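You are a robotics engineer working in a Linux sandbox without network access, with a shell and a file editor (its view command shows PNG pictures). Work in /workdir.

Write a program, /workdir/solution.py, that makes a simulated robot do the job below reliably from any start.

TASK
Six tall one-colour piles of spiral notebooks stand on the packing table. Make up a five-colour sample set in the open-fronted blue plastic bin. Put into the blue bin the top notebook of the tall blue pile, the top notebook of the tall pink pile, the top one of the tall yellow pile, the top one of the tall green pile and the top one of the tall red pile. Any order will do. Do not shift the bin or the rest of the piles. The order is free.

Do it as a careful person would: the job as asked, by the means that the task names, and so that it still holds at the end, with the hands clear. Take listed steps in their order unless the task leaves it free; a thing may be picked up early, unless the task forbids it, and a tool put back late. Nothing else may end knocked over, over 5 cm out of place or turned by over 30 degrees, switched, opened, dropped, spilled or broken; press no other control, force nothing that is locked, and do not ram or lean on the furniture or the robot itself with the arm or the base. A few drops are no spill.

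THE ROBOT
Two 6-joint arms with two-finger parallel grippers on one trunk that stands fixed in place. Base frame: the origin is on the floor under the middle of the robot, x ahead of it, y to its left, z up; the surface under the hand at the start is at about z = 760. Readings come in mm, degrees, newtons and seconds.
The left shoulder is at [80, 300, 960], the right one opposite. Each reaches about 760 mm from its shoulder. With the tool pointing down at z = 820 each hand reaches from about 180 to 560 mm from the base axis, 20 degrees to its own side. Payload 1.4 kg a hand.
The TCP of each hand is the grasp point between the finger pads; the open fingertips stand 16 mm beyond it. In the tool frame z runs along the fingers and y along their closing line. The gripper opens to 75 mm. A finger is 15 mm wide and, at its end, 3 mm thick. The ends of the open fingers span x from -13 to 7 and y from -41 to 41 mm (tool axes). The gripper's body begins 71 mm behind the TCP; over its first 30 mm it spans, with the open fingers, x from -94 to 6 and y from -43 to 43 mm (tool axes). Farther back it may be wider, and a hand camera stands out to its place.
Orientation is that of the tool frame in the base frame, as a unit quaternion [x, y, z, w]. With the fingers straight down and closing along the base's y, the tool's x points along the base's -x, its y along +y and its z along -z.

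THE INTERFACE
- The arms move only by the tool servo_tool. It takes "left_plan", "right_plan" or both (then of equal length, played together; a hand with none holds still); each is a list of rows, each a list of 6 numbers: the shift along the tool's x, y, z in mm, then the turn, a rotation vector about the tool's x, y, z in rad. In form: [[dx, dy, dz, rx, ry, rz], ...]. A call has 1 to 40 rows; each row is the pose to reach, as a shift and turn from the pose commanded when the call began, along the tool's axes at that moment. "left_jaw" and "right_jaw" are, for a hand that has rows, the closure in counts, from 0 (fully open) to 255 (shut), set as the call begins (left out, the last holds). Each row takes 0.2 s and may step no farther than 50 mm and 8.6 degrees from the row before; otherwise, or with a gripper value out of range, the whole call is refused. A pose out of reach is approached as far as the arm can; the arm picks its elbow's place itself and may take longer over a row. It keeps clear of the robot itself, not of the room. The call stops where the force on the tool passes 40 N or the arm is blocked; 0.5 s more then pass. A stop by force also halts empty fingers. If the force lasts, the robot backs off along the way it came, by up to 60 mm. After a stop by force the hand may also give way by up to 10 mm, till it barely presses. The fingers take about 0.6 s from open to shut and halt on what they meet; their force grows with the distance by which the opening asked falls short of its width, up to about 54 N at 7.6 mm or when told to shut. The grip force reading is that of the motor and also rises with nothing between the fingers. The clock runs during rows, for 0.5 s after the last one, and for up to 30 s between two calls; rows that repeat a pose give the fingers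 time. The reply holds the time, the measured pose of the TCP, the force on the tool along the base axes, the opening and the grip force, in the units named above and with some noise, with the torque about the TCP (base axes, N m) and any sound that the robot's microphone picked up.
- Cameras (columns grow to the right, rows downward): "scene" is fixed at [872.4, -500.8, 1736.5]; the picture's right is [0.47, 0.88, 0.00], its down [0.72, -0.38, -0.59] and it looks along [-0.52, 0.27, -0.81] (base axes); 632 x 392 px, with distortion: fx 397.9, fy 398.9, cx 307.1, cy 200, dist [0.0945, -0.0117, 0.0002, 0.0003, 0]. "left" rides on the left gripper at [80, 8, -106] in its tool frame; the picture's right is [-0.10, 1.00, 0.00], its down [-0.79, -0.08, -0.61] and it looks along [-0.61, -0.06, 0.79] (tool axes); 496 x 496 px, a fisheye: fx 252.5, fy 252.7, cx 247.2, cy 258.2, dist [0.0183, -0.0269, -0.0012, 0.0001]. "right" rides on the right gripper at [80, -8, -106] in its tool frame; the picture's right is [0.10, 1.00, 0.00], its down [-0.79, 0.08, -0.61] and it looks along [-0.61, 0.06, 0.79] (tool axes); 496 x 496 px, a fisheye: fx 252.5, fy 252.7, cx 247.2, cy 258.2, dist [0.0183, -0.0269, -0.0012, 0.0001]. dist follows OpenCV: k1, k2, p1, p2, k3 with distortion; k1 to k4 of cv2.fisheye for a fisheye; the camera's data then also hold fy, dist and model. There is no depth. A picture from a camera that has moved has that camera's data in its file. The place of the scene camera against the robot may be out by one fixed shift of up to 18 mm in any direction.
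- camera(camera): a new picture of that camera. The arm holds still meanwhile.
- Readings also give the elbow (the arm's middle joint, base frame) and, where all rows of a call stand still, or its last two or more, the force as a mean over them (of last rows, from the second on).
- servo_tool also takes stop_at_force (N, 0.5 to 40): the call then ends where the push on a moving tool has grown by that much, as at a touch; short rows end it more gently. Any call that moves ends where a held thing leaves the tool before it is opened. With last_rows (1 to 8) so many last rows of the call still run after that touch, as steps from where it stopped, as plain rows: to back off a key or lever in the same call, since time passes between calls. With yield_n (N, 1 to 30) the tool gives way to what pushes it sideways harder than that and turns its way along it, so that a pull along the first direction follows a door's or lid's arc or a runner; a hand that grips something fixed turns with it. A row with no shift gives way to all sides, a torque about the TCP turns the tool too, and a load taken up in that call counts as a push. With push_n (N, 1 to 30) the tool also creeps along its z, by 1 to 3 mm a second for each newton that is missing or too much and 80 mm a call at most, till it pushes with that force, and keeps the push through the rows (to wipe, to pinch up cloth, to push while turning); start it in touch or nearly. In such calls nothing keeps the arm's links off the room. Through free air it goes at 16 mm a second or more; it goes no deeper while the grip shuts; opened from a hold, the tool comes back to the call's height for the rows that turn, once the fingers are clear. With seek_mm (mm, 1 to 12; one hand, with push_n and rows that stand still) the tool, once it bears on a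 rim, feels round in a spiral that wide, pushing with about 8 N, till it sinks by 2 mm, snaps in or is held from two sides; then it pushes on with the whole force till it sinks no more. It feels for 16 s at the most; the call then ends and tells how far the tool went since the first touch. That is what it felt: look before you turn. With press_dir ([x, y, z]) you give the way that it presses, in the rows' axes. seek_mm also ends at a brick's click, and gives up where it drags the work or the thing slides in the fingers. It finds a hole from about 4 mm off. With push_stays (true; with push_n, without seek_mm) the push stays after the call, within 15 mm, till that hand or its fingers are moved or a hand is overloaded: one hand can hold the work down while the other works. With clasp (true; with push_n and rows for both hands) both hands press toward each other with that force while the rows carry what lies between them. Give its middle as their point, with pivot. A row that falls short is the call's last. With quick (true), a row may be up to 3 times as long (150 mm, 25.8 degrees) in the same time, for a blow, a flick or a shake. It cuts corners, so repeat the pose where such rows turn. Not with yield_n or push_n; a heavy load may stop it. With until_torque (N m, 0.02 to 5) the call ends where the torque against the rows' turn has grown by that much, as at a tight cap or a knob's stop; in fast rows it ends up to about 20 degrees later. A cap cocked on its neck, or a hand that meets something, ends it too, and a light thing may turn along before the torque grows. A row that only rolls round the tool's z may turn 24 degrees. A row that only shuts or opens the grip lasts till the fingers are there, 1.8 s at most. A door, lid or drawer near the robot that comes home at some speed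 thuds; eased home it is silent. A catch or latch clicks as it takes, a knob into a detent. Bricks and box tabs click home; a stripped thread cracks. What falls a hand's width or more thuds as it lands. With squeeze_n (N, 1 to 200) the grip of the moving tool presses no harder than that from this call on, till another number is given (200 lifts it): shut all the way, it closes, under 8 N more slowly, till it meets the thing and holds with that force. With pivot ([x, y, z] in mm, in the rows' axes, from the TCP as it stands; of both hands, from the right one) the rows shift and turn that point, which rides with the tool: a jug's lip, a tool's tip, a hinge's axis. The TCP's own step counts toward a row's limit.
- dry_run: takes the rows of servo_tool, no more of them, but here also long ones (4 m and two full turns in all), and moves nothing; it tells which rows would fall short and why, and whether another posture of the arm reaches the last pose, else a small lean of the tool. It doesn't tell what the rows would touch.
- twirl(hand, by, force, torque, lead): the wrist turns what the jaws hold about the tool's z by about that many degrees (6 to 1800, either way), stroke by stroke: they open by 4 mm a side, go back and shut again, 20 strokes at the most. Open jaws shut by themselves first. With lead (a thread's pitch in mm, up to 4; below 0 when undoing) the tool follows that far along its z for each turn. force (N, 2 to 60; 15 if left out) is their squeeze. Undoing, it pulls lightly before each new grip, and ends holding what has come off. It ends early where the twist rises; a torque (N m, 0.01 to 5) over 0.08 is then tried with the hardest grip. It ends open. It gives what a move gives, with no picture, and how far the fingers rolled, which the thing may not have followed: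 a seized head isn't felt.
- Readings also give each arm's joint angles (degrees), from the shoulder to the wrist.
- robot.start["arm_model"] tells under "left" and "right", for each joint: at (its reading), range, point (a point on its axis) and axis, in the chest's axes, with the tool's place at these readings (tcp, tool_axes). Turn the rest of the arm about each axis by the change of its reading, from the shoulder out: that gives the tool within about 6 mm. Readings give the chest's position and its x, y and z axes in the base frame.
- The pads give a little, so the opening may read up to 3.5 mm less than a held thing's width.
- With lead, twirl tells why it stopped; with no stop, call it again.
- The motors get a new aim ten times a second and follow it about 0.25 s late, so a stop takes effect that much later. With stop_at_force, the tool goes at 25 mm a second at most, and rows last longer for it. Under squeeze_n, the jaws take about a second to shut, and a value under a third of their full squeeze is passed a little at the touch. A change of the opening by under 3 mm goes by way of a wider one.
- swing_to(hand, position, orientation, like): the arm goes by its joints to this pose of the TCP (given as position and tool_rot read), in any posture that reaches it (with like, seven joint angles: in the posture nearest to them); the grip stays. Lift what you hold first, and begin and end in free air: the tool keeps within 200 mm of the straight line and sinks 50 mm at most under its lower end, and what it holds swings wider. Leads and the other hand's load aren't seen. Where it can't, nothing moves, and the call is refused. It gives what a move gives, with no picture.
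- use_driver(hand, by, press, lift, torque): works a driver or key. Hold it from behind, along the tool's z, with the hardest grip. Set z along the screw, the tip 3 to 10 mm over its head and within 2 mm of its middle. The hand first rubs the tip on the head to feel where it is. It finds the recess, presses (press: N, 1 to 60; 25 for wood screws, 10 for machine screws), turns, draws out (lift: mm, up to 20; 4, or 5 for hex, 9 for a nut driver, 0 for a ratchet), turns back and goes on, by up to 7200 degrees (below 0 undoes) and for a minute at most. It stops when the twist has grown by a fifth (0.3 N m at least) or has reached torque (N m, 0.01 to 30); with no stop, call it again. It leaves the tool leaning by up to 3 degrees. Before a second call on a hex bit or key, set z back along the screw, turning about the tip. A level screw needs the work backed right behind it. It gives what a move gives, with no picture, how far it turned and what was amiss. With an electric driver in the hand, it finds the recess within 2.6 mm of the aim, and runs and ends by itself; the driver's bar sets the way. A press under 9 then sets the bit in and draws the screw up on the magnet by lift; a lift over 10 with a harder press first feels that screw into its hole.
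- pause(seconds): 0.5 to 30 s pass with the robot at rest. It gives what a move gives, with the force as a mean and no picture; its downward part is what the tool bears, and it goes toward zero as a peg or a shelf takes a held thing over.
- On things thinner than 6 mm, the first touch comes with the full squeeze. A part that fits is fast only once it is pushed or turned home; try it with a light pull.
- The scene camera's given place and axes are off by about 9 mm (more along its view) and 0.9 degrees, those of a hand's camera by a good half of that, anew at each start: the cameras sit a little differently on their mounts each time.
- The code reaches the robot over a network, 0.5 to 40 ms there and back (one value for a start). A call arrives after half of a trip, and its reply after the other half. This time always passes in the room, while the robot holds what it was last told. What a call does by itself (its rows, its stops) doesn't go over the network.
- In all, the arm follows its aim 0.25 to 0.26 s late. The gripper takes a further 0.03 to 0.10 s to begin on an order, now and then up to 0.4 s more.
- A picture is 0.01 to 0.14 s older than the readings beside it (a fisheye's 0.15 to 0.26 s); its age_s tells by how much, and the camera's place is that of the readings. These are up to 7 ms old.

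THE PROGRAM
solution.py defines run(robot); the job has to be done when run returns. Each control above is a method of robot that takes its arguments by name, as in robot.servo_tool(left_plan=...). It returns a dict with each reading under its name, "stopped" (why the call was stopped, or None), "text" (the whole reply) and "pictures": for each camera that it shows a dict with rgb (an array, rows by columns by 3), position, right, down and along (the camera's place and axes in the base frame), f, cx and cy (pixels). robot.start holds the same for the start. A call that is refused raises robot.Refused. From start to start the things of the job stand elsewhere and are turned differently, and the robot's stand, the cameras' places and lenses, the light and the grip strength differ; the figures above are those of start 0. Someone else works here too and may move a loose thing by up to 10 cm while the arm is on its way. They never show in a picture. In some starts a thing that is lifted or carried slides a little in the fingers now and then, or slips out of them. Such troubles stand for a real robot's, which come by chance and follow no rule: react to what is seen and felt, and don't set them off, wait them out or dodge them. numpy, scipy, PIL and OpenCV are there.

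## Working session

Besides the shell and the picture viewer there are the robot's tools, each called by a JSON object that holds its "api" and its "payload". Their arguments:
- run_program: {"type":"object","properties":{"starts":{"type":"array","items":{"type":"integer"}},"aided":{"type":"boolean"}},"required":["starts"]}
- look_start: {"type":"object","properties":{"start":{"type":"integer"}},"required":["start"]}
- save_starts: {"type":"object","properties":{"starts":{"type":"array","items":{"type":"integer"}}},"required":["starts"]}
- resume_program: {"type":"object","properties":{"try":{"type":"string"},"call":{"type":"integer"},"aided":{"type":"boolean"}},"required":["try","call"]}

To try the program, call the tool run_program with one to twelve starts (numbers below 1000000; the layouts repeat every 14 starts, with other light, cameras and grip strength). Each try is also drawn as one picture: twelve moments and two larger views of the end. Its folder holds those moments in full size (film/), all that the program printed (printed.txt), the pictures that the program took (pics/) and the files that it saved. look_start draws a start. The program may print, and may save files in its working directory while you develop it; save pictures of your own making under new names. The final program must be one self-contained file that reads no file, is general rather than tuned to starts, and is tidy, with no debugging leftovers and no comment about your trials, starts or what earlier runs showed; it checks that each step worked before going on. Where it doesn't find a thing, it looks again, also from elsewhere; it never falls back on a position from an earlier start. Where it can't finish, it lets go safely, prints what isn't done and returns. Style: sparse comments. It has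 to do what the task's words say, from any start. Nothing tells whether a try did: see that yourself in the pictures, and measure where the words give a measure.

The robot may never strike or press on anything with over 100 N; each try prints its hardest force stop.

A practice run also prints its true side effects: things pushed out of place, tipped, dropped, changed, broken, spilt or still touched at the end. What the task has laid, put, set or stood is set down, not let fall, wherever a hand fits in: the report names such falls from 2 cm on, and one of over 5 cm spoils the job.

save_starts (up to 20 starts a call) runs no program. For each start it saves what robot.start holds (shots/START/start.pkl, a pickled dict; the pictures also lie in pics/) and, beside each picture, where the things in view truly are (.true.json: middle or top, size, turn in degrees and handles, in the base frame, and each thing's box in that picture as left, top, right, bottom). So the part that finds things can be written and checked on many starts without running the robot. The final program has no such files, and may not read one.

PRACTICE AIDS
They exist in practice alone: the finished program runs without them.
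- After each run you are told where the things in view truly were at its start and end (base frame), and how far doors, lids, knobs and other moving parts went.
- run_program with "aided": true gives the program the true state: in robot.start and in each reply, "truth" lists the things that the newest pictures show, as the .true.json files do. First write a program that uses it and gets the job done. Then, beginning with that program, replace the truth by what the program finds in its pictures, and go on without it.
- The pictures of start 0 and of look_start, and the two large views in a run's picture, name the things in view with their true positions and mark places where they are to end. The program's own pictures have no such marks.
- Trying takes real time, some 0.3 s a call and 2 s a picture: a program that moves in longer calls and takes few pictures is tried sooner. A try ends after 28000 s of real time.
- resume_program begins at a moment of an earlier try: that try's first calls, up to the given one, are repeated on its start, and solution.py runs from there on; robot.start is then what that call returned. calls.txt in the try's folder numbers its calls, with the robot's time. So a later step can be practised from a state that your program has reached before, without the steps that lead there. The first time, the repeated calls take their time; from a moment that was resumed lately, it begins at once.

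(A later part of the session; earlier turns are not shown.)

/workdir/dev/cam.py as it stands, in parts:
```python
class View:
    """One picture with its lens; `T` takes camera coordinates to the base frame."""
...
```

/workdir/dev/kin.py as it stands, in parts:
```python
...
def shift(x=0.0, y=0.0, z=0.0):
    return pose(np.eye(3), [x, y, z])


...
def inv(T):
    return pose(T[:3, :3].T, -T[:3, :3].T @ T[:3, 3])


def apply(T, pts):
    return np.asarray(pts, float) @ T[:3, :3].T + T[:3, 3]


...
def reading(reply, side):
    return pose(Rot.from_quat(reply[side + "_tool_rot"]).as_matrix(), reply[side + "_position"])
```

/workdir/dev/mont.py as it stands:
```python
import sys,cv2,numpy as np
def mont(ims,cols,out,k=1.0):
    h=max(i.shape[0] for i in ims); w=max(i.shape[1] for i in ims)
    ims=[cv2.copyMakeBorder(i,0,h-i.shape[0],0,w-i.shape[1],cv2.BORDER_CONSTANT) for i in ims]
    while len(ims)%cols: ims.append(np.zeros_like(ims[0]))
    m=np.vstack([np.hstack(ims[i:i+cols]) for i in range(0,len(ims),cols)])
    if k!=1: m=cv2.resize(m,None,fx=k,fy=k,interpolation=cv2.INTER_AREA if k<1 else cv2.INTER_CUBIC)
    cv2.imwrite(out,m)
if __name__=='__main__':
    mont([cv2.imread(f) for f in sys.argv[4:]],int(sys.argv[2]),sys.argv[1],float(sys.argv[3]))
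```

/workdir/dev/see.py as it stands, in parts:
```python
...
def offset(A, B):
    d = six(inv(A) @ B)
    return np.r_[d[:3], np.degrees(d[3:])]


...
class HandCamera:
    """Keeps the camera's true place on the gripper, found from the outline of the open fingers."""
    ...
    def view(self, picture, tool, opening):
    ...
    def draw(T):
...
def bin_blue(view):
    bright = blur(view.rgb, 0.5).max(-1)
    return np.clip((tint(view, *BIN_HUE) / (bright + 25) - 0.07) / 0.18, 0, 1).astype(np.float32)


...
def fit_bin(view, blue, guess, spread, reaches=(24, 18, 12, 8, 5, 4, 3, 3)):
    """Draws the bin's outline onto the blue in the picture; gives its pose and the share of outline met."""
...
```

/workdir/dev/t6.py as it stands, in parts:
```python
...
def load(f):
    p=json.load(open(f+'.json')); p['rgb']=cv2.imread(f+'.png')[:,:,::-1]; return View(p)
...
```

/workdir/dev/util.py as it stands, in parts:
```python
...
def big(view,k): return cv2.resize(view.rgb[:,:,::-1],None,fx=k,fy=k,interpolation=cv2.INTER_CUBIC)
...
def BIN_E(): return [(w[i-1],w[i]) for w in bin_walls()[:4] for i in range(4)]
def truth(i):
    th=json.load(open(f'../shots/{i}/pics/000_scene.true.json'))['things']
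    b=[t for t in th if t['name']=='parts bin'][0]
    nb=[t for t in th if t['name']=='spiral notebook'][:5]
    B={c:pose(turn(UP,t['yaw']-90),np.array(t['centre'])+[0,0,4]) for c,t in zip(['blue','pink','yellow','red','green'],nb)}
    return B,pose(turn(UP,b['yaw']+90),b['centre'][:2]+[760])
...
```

{"api": "run_program", "payload": {"starts": [3], "aided": true}}

```text
start 3: the program ran to its end; ended at 251 s after 181 calls; force stops 0; side effects: blue bin was pushed out of place; pink notebook was dropped, not set down; spiral notebook was let fall 8 cm into its place; picture: runs/007_start3/film.png
truly, at the start (base frame, mm): spiral notebook middle [715.0, -75.0, 906.0], turned 90.0 degrees; parts bin middle [399.0, 61.0, 822.0], turned -113.0 degrees; spiral notebook middle [720.0, 28.0, 906.0], turned 90.0 degrees; spiral notebook middle [715.0, 142.0, 896.0], turned 90.0 degrees; spiral notebook middle [719.0, 372.0, 924.0], turned 90.0 degrees; spiral notebook middle [714.0, 262.0, 916.0], turned 90.0 degrees; far ear of the mailer box flap middle [572.0, -299.0, 826.0], turned to 0.0 degrees (shut 95.0, open 0.0); mailer box flap middle [681.0, -295.0, 826.0], turned to 0.1 degrees (shut 100.0, open 0.0); wrapped exercise book pack middle [696.0, -382.0, 854.0], turned -68.0 degrees; exercise book middle [688.0, -407.0, 832.0], turned -70.0 degrees; notebook cover middle [714.0, 267.0, 919.0], turned to -0.0 degrees (shut 0.0, open 185.0); notebook cover middle [719.0, 376.0, 928.0], turned to -0.0 degrees (shut 0.0, open 185.0); spiral notebook middle [732.0, 278.0, 896.0], turned -90.0 degrees; notebook cover middle [732.0, 273.0, 900.0], turned to -0.0 degrees (shut 0.0, open 185.0); stiff spiral notebook middle [733.0, 277.0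, 878.0], turned -88.0 degrees; mailer box lid middle [696.0, -451.0, 826.0], turned to -0.0 degrees (shut 0.0, open 170.0)
truly, at the end (base frame, mm): spiral notebook middle [368.0, 43.0, 769.0], turned 72.0 degrees; parts bin middle [331.0, 72.0, 822.0], turned -109.0 degrees; spiral notebook middle [343.0, 78.0, 788.0], turned 67.0 degrees; spiral notebook middle [338.0, 86.0, 807.0], turned 63.0 degrees; far ear of the mailer box flap middle [572.0, -299.0, 826.0], turned to 0.0 degrees (shut 95.0, open 0.0); wrapped exercise book pack middle [696.0, -382.0, 854.0], turned -68.0 degrees; exercise book middle [688.0, -407.0, 832.0], turned -70.0 degrees; mailer box lid middle [696.0, -451.0, 826.0], turned to -0.0 degrees (shut 0.0, open 170.0); binding coil middle [689.0, 658.0, 886.0], turned -176.0 degrees; notebook cover middle [744.0, 373.0, 918.0], turned to -0.0 degrees (shut 0.0, open 185.0); spiral notebook middle [744.0, 385.0, 905.0], turned -94.0 degrees; spiral notebook middle [744.0, 368.0, 913.0], turned 86.0 degrees; mailer box flap middle [681.0, -295.0, 826.0], turned to 0.1 degrees (shut 100.0, open 0.0); stiff spiral notebook middle [743.0, 369.0, 896.0], turned 88.0 degrees; stiff spiral notebook middle [746.0, 385.0, 888.0], turned -94.0 degrees; binding coil middle [704.0, 659.0, 886.0], turned -176.0 degrees
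truly, parts that move: far ear of the mailer box flap turns from 95 (shut) to 0 (open) degrees: 0 at the start, 0 to 0 on the way, 0 at the end; mailer box flap turns from 100 (shut) to 0 (open) degrees: 0.1 at the start, 0.1 to 0.1 on the way, 0.1 at the end; notebook cover turns from 0 (shut) to 185 (open) degrees: -0 at the start, -0 to -0 on the way, -0 at the end; notebook cover turns from 0 (shut) to 185 (open) degrees: -0 at the start, -0 to -0 on the way, -0 at the end; notebook cover turns from 0 (shut) to 185 (open) degrees: -0 at the start, -0 to -0 on the way, -0 at the end; mailer box lid turns from 0 (shut) to 170 (open) degrees: -0 at the start, -0 to -0 on the way, -0 at the end; notebook cover turns from 0 (shut) to 185 (open) degrees: -0 at the start, -0 to -0 on the way, -0 at the end; notebook cover turns from 0 (shut) to 185 (open) degrees: -0 at the start, -0 to -0 on the way, -0 at the end
 -2.9  68.5]
(1, 0, 74, 1) 10
bin 0.38 0.48 [-18.9 -12.6  15.4  -6.6  -1.2   2.9]
(1, 0, 74, 1) 1.04
  true bin ([331.0, 72.0, 822.0], -109.0)
bin 0.52 0.74 [-31.    0.2  11.6   4.    4.2   0.4]
  true down [403.0, 64.0, 859.0] 78 [794.0, 924.0] [-26.8  -1.4  67.4]
bin 0.93 0.75 [-17.2  -1.7 -24.2   2.9  -2.6   0.3]
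lying 0.77 [ 7.9  1.7 -8.6 19.9 -1.1  0. ] [ 3.  8. 24.] 8
above yellow left (1, 25, 0) 0.87 [ -1.3  -0.1 -10.1   2.4  -1.7   2.5]
other green 0.73 [715.1 265.7 916.9]
before 0.95 [-2.7 -4.2  0.3 -1.2  1.2 -0.9] [ 0.6  0.1  1.2 -0.1  0.  -0.1]
edge 0.93 [ 1.   1.9 -0.5 -0.1  0.   0.2] [ 2.9 -1.6  1.  -0.1  0.3  0.1]
under 0.92 [-1.   0.2  0.7  0.2  0.  -0. ] [ 0.7 -0.4  1.3  0.3 -0.1  0. ]
gap 7.70
  true away [675.0, 136.0, 987.0] 25 [954.0, 1019.0] [-28.8  -1.2  66.6]
(1, 0, 58, 1) 6
bin 0.44 0.40 [-27.   -5.    0.6   1.1   0.6  -1.6]
(1, 0, 58, 1) 1.76
bin 0.96 0.73 [-21.5   0.2   1.4  -0.8  -1.3   3.1]
  true down [355.0, 67.0, 841.0] 58 [784.0, 898.0] [-29.7  -2.8  68. ]
bin 0.99 0.75 [ 1.9  3.3  0.9  0.7 -1.   0. ]
lying 0.84 [ 17.4  -0.4 -11.3  -4.2  -1.2  -3.4] [-7.5  8.  34. ] 6
above green left (1, 25, 0) 0.84 [ 3.8 -1.1 -0.4 -3.  -0.8  0.5]
before 0.87 [ 1.5 -2.8  0.1 -1.4  0.3 -0.3] [ 0.6 -0.4  1.4 -0.2  0.   0.1]
edge 0.84 [-0.1 -1.  -0.3 -0.1 -0.1  0. ] [ 2.7 -0.1  1.3  0.2  0.2 -0.1]
under 0.83 [-1.2  1.5  0.7  0.3 -0.  -0. ] [ 1.6 -0.1  1.2  0.1 -0.2 -0.1]
gap 7.70
  true away [673.0, 271.0, 1010.0] 24 [976.0, 1043.0] [-23.7  -0.1  61.9]
(1, 0, 58, 1) 6
bin 0.96 0.71 [-20.2   2.2   3.1   0.6  -1.9   2.8]
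(1, 0, 58, 1) 1.44
bin 0.97 0.74 [ 0.9 -0.3 -2.2  0.4  0.3  0.4]
  true down [346.0, 73.0, 852.0] 56 [796.0, 907.0] [-26.4  -3.2  64.3]
bin 0.97 0.74 [-1.1  2.3  2.8  0.   0.1 -0.3]
lying 0.61 [ 31.8   6.6 -18.9  -2.8  -6.1  -5.5] [-18.   8.  44.] 6
above red left (1, 25, 0) 0.89 [  7.4 -35.4  17.4   0.2   0.    1.9]
before 0.91 [ 2.3 -5.6 -1.5 -1.  -0.1 -0. ] [ 2.  -1.1  0.8 -0.1  0.2  0.1]
edge 0.88 [-0.5  1.   0.3 -0.1  0.1 -0.1] [ 0.5 -0.5  0.8  0.1  0.4 -0.2]
under 0.88 [-0.8  0.4  0.8  0.2 -0.1  0.1] [ 2.2 -1.3  1.3  0.3  0.   0.1]
gap 7.70
  true away [680.0, 372.0, 1015.0] 24 [984.0, 1047.0] [-27.    0.3  67.5]
(1, 0, 58, 1) 6
bin 0.99 0.70 [ 0.4  0.5  3.   0.5 -1.2 -0.3]
(1, 0, 58, 1) 2.16
bin 0.96 0.73 [ 0.3 -0.5 -2.2  0.4 -0.8  0.6]
  true down [342.0, 74.0, 860.0] 54 [806.0, 915.0] [-26.8  -0.1  70.3]
bin 0.95 0.73 [-2.1  1.7  4.1 -0.3  1.8 -0.8]
lying 0.74 [ 34.5   5.1 -15.6  -6.   -5.4  -6.3] [-28.5   8.   54. ] 5
```

```bash
cd /workdir; head -32 runs/007_start3/printed.txt; ls runs/007_start3/pics/*.png | xargs -n1 basename | tr '\n' ' '
```

```text
  true bin ([399.0, 61.0, 822.0], -113.0)
above blue left (-1, 20, 0) 0.85 [ 3.8 -8.6  4.1 -2.1 -0.8  1.4]
other green 0.00 [718.8 -74.1 914.1]
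before 0.85 [ 4.3  5.   0.1  0.  -0.2  1.2] [ 1.7 -3.2 -1.4  0.5  0.3 -0.3]
edge 0.79 [ 3.5  3.7 -2.1  0.8 -0.3 -0.4] [ 0.6 -0.9  0.5 -0.1 -0.3  0.1]
under 0.70 [-1.5 -1.   0.2  0.2 -0.3  0.1] [-0.7 -0.9 -0.4  0.1 -0.3 -0.2]
gap 8.00
  true away [666.0, -79.0, 985.0] 19 [958.0, 1012.0] [-4.   6.5 58.1]
(1, 0, 58, 1) 4
bin 0.98 0.92 [ 19.3 -14.3   2.   -0.2  -1.2   3.1]
(1, 0, 58, 1) 2.79
bin 0.92 0.93 [-0.6  0.9 -3.7 -0.6 -3.1 -0.6]
  true down [423.0, 34.0, 832.0] 54 [776.0, 887.0] [-2.1  4.5 53.9]
  true laid [449.0, 28.0, 811.0] 44 [763.0, 858.0] [ 1.1 29.6 70.3]
  true bin ([329.0, 72.0, 822.0], -109.0)
bin 0.56 0.61 [  4.9 -19.4   7.3  -0.9   4.7   4.7]
lying 0.59 [-39.4   2.1 -17.7   4.4   1.3   1.6] [13.5 -8.  14. ] 4
above pink left (1, 25, 0) 0.81 [ -1.7 -10.5   4.6   0.9  -0.9   1.7]
other green 0.00 [718.3  29.  914.6]
before 0.90 [ 1.2 -1.  -4.9 -2.3  1.2 -0.3] [ 0.4 -0.7  1.   0.2  0.3  0.2]
edge 0.88 [ 1.7  0.1  2.  -0.5 -0.4  0. ] [ 0.  -0.8  0.7  0.1  0.   0.1]
under 0.87 [-0.6 -0.4 -0.7  0.3  0.2 -0.2] [ 0.9 -0.4  0.   0.1  0.1 -0.3]
gap 7.70
  true away [678.0, 30.0, 995.0] 26 [962.0, 1028.0] [-24.8  -2.9  68.5]
(1, 0, 74, 1) 10
bin 0.38 0.48 [-18.9 -12.6  15.4  -6.6  -1.2   2.9]
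(1, 0, 74, 1) 1.04
  true bin ([331.0, 72.0, 822.0], -109.0)
bin 0.52 0.74 [-31.    0.2  11.6   4.    4.2   0.4]
  true down [403.0, 64.0, 859.0] 78 [794.0, 924.0] [-26.8  -1.4  67.4]
bin 0.93 0.75 [-17.2  -1.7 -24.2   2.9  -2.6   0.3]
lying 0.77 [ 7.9  1.7 -8.6 19.9 -1.1  0. ] [ 3.  8. 24.] 8
000_left.png 000_right.png 000_scene.png 009_left.png 011_left.png 015_left.png 017_left.png 027_left.png 029_left.png 035_left.png 039_left.png 045_left.png 047_left.png 051_left.png 054_left.png 058_left.png 060_left.png 066_left.png 069_left.png 074_left.png 079_left.png 085_left.png 088_left.png 090_left.png 094_left.png 097_left.png 100_left.png 108_left.png 110_left.png 113_left.png 119_left.png 125_left.png 127_left.png 130_left.png 133_left.png 136_left.png 141_left.png 148_left.png 150_left.png 153_left.png 158_left.png 163_left.png 166_left.png 168_left.png 171_left.png 175_left.png 181_left.png 188_left.png 190_left.png 194_left.png 202_left.png 207_left.png 210_left.png 
```

View /workdir/runs/007_start3/film.png

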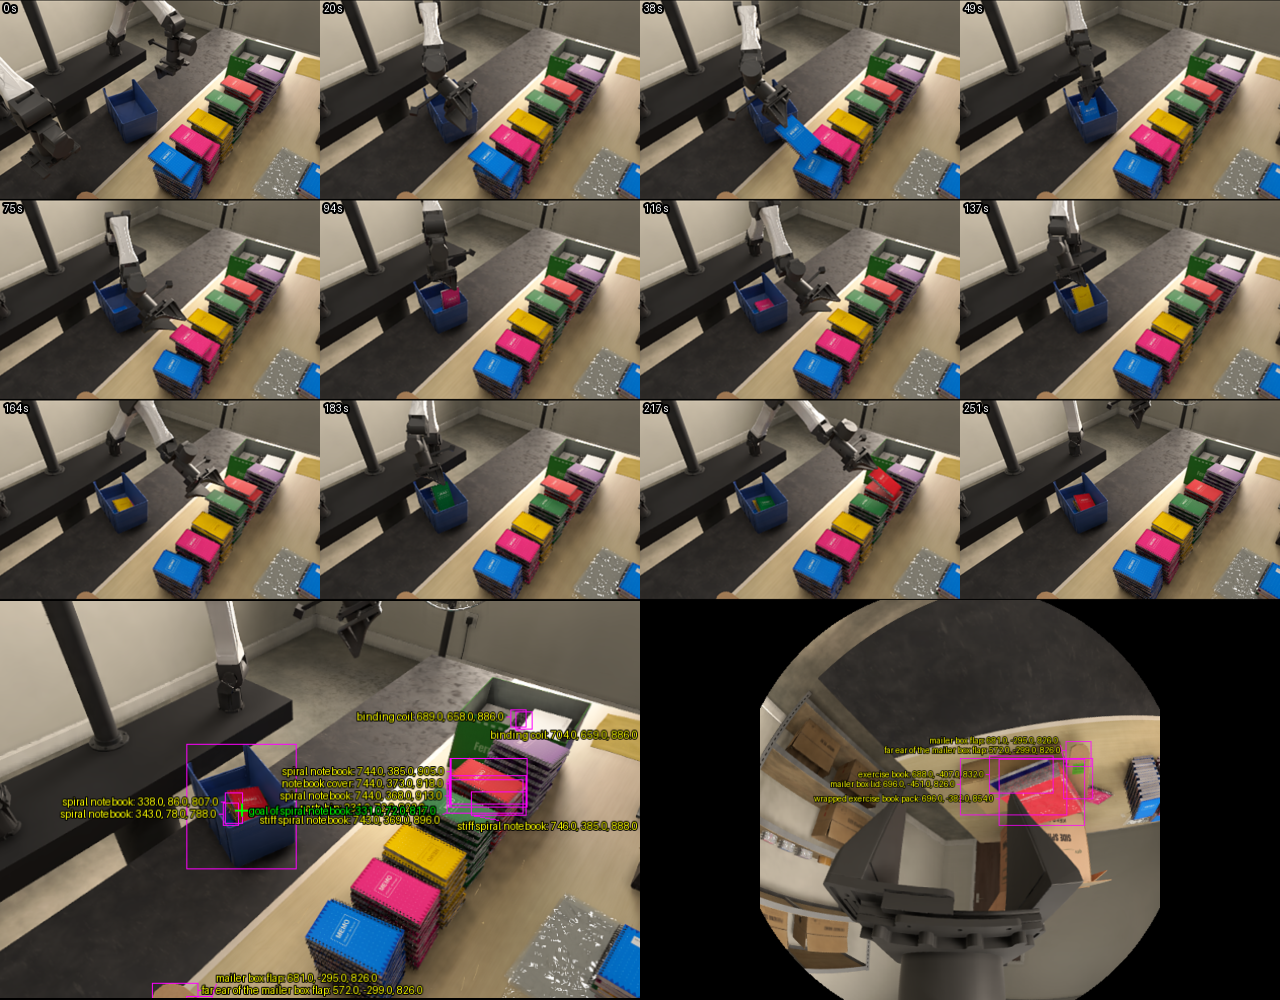

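```bash
cd /workdir/dev; cat > show.py <<'E'
import sys,glob
exec(open('kin.py').read()+open('cam.py').read()+open('see.py').read()+open('plan.py').read()+open('util.py').read())
d=glob.glob('../runs/%s_*'%sys.argv[1])[0]; L=pickle.load(open(d+'/log.pkl','rb'))
a,b=int(sys.argv[2]),int(sys.argv[3]); side=sys.argv[4]
for i in range(a,min(b+1,len(L))):
    k,r=L[i]
    if k=='move': print(i,r['t'],r[side+'_position'],'F',r[side+'_ft_force'],r[side+'_finger_gap'],np.round(r[side+'_joint angles']),r['stopped'] or '')
    else: print(i,k)
E
python3 show.py 007 26 52 left; sed -n 40,52p ../runs/007_start3/calls.txt | cut -c1-200; python3 mont.py ../tmp/a.png 4 0.9 $(for i in 011 015 017 027 039 045 047 051 060 066 074 079; do f=../runs/007_start3/pics/${i}_left.png; echo $f; done)
```

```text
26 45.5 [402.9, 36.8, 918.9] F [-1.3, -0.5, 1.7] 8.0 [ 34.   9.   0. 119.  18.  97. 101.] 
27 46.4 [401.1, 39.4, 910.5] F [0.0, -1.4, 2.3] 8.0 [ 34.   9.   0. 120.  18.  97. 101.] 
28 look
29 47.8 [393.8, 44.1, 885.6] F [0.7, -1.5, 1.3] 8.0 [ 34.   9.   0. 128.   7.  96.  99.] 
30 48.9 [394.6, 43.9, 877.4] F [-0.8, 0.1, 1.9] 8.0 [ 34.  10.   0. 130.   3.  96.  99.] 
31 look
32 50.0 [394.5, 43.6, 877.1] F [-0.5, -0.2, 1.4] 16.0 [ 34.  10.   0. 130.   3.  96.  99.] 
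33 50.9 [397.0, 42.1, 867.1] F [-3.6, 2.0, 0.1] 16.0 [ 34.  13.   0. 129.   2.  96.  99.] 
34 52.4 [413.6, 33.8, 886.7] F [0.3, 0.0, 3.2] 74.2 [ 34.  12.   0. 128.  -0.  96.  99.] 
35 55.3 [416.6, 33.2, 879.9] F [-2.9, 5.7, 25.3] 73.3 [ 38.  13.   0. 132. -10. 107.  99.] 
36 look
37 59.2 [352.9, 59.7, 945.8] F [-0.4, -0.6, -1.7] 74.6 [ 31.   4.   0. 114.  41.  86.  99.] 
38 look
39 68.7 [623.6, 65.0, 1023.9] F [-4.1, 3.6, -0.2] 74.6 [ 34.  38.   0.  75.   6. 120. -74.] 
40 69.4 [623.6, 64.9, 1024.0] F [-3.4, 3.0, 0.8] 74.6 [ 34.  38.   0.  75.   6. 120. -74.] 
41 look
42 72.0 [632.2, 47.2, 937.6] F [-1.9, 1.4, 1.2] 74.6 [ 36.  49.   0.  76.  -6. 124. -74.] 
43 72.9 [632.0, 49.1, 934.7] F [-7.5, 6.6, 0.5] 74.6 [ 36.  49.   0.  76.  -6. 124. -74.] 
44 look
45 74.5 [651.5, 50.1, 933.6] F [-0.5, -1.4, -0.5] 74.6 [ 34.  52.   0.  71.  -4. 121. -72.] 
46 75.4 [652.1, 49.8, 930.6] F [-4.4, 2.1, 1.3] 74.6 [ 34.  52.   0.  70.  -3. 121. -72.] 
47 look
48 77.1 [673.0, 51.6, 932.8] F [-7.6, 5.2, 0.5] 74.6 [ 32.  56.   0.  62.   0. 120. -72.] 
49 look
50 79.2 [673.5, 51.7, 945.1] F [4.8, -2.9, -1.9] 74.6 [ 32.  56.   0.  58.   6. 119. -73.] 
51 80.5 [674.8, 52.0, 965.0] F [0.5, -1.1, -1.5] 74.6 [ 32.  55.   0.  57.   7. 119. -73.] 
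52 82.2 [675.0, 52.1, 966.0] F [2.7, -2.4, 0.4] 7.7 [ 32.  55.   0.  57.   7. 119. -73.] 
40 69.4 s servo_tool
41 69.4 s camera
42 72.0 s servo_tool
43 72.9 s servo_tool
44 72.9 s camera
45 74.5 s servo_tool
46 75.4 s servo_tool
47 75.4 s camera
48 77.1 s servo_tool
49 77.1 s camera
50 79.2 s servo_tool
51 80.5 s servo_tool
52 82.2 s servo_tool
```

View /workdir/tmp/a.png

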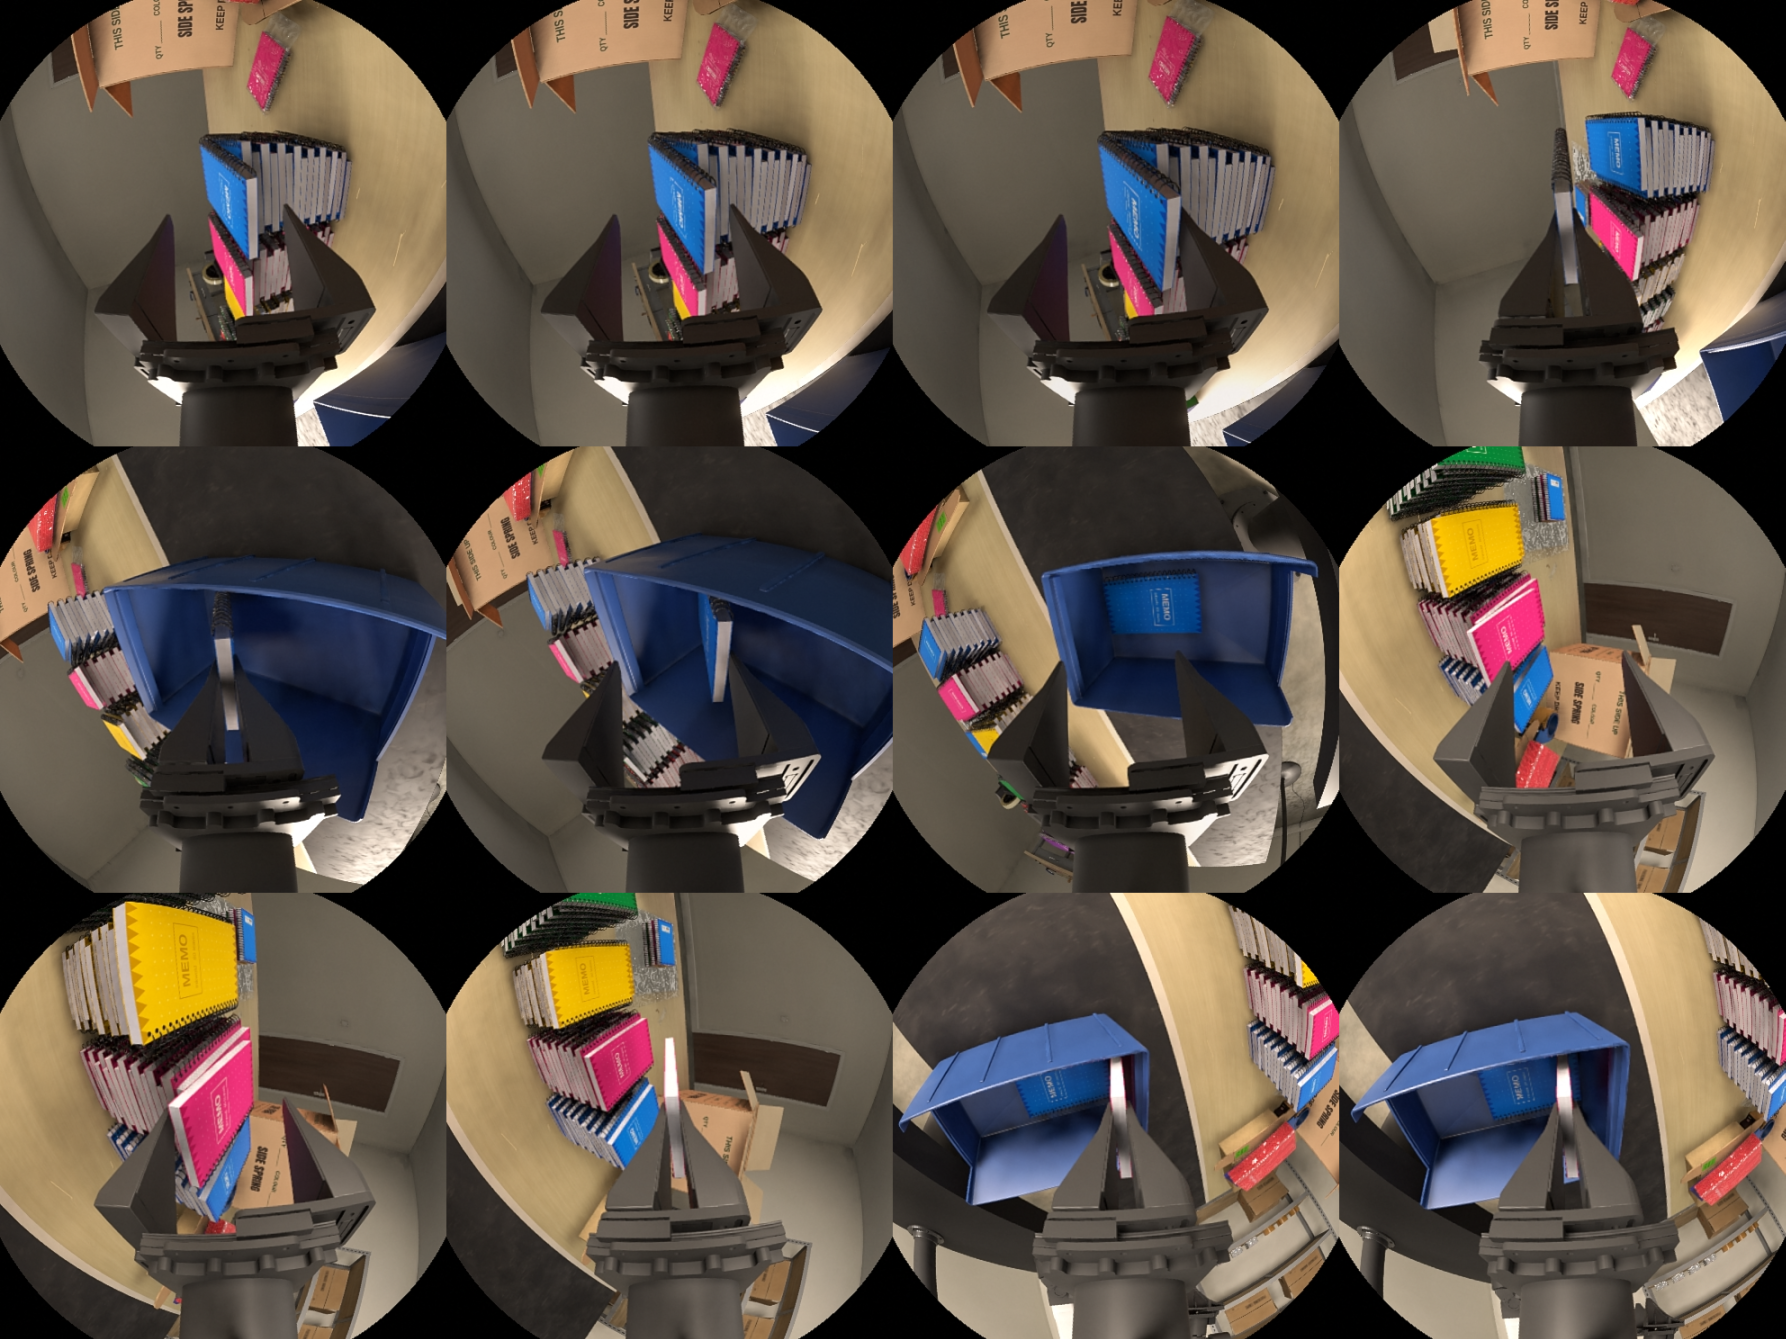

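```bash
cd /workdir/dev; cat > t13.py <<'E'
exec(open('kin.py').read()+open('cam.py').read()+open('see.py').read()+open('plan.py').read()+open('util.py').read())
L=pickle.load(open('../runs/007_start3/log.pkl','rb')); s=L[0][1]; B,Tb=truth(3)
hc=HandCamera(s['pictures']['left'],reading(s,'left')); hc.view(s['pictures']['left'],reading(s,'left'),75)
ims=[]
for i,(k,r) in enumerate(L[:38]):
    if k=='move': op=r['left_finger_gap']
    if k!='look': continue
    p=r['pictures']['left']; tool=View(p).T@inv(hc.given); v=hc.view(p,tool,op)
    if i<24: continue
    b=bin_blue(v); T,met=fit_bin(v,b,Tb@shift(15,-10,0),[30,30,12,3,3,8]); H=inv(T)@tool
    print(i,'%.2f'%met,offset(Tb,T),'tool in bin',H[:3,3],'x',H[:3,0]*100,'z',H[:3,2]*100, offset(hc.given,hc.mount))
    for q in [(-80,62,-61),(-94,43,-71),(-80,40,-68),(7,62,-61)]: print('    ',q,apply(H,q))
    im=big(v,1.5); draw(im,v,T,BIN_E(),(0,255,255),1.5); ims.append(im)
mont(ims,2,'../tmp/a.png')
ims=[]
for i,(x,y) in [(0,(500,140)),(2,(470,110)),(3,(330,120)),(8,(320,140)),(12,(120,70)),(13,(110,50)),(6,(280,150)),(10,(200,130))]:
    im=cv2.imread(f'../shots/{i}/pics/000_scene.png')[max(0,y-60):y+60,x-60:x+60]; im=(255*(im/255.)**.55).astype(np.uint8); ims.append(cv2.resize(im,None,fx=4,fy=4,interpolation=cv2.INTER_CUBIC))
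mont(ims,4,'../tmp/b.png')
E
python3 t13.py
```

```text
28 0.89 [ 1.7  4.7 -0.9 -0.5 -2.6  0.5] tool in bin [ 16.6 -24.3 151.5] x [   1.5 -100.    -0.7] z [ 50.7   1.4 -86.2] [-4.2  0.2 -5.7 -0.1  0.1  0.2]
     (-80, 62, -61) [-69.   54.3 173.2]
     (-94, 43, -71) [-57.9  68.3 191.5]
     (-80, 40, -68) [-53.6  54.4 190.4]
     (7, 62, -61) [-67.7 -32.7 172.5]
31 0.88 [ 3.7  2.7 -0.1 -0.8 -1.2  0.4] tool in bin [  2.7 -21.5 117.7] x [  -0.4 -100.     0. ] z [ 58.1  -0.2 -81.4] [-4.2  0.2 -5.7 -0.1  0.1  0.2]
     (-80, 62, -61) [-82.9  58.9 131.3]
     (-94, 43, -71) [-73.2  72.8 150.5]
     (-80, 40, -68) [-69.1  58.8 149.8]
     (7, 62, -61) [-83.3 -28.1 131.3]
36 0.91 [-0.9 -3.5 -6.  -0.8 -0.2  0.4] tool in bin [ 29.5 -16.7 126.2] x [  5.3 -99.3 -10.8] z [ 72.3  11.3 -68.2] [-4.2  0.2 -5.7 -0.1  0.1  0.2]
     (-80, 62, -61) [-61.6  58.5 131.5]
     (-94, 43, -71) [-56.5  70.4 153.6]
     (-80, 40, -68) [-51.5  56.7 152.2]
     (7, 62, -61) [-57.  -27.9 122.1]
```

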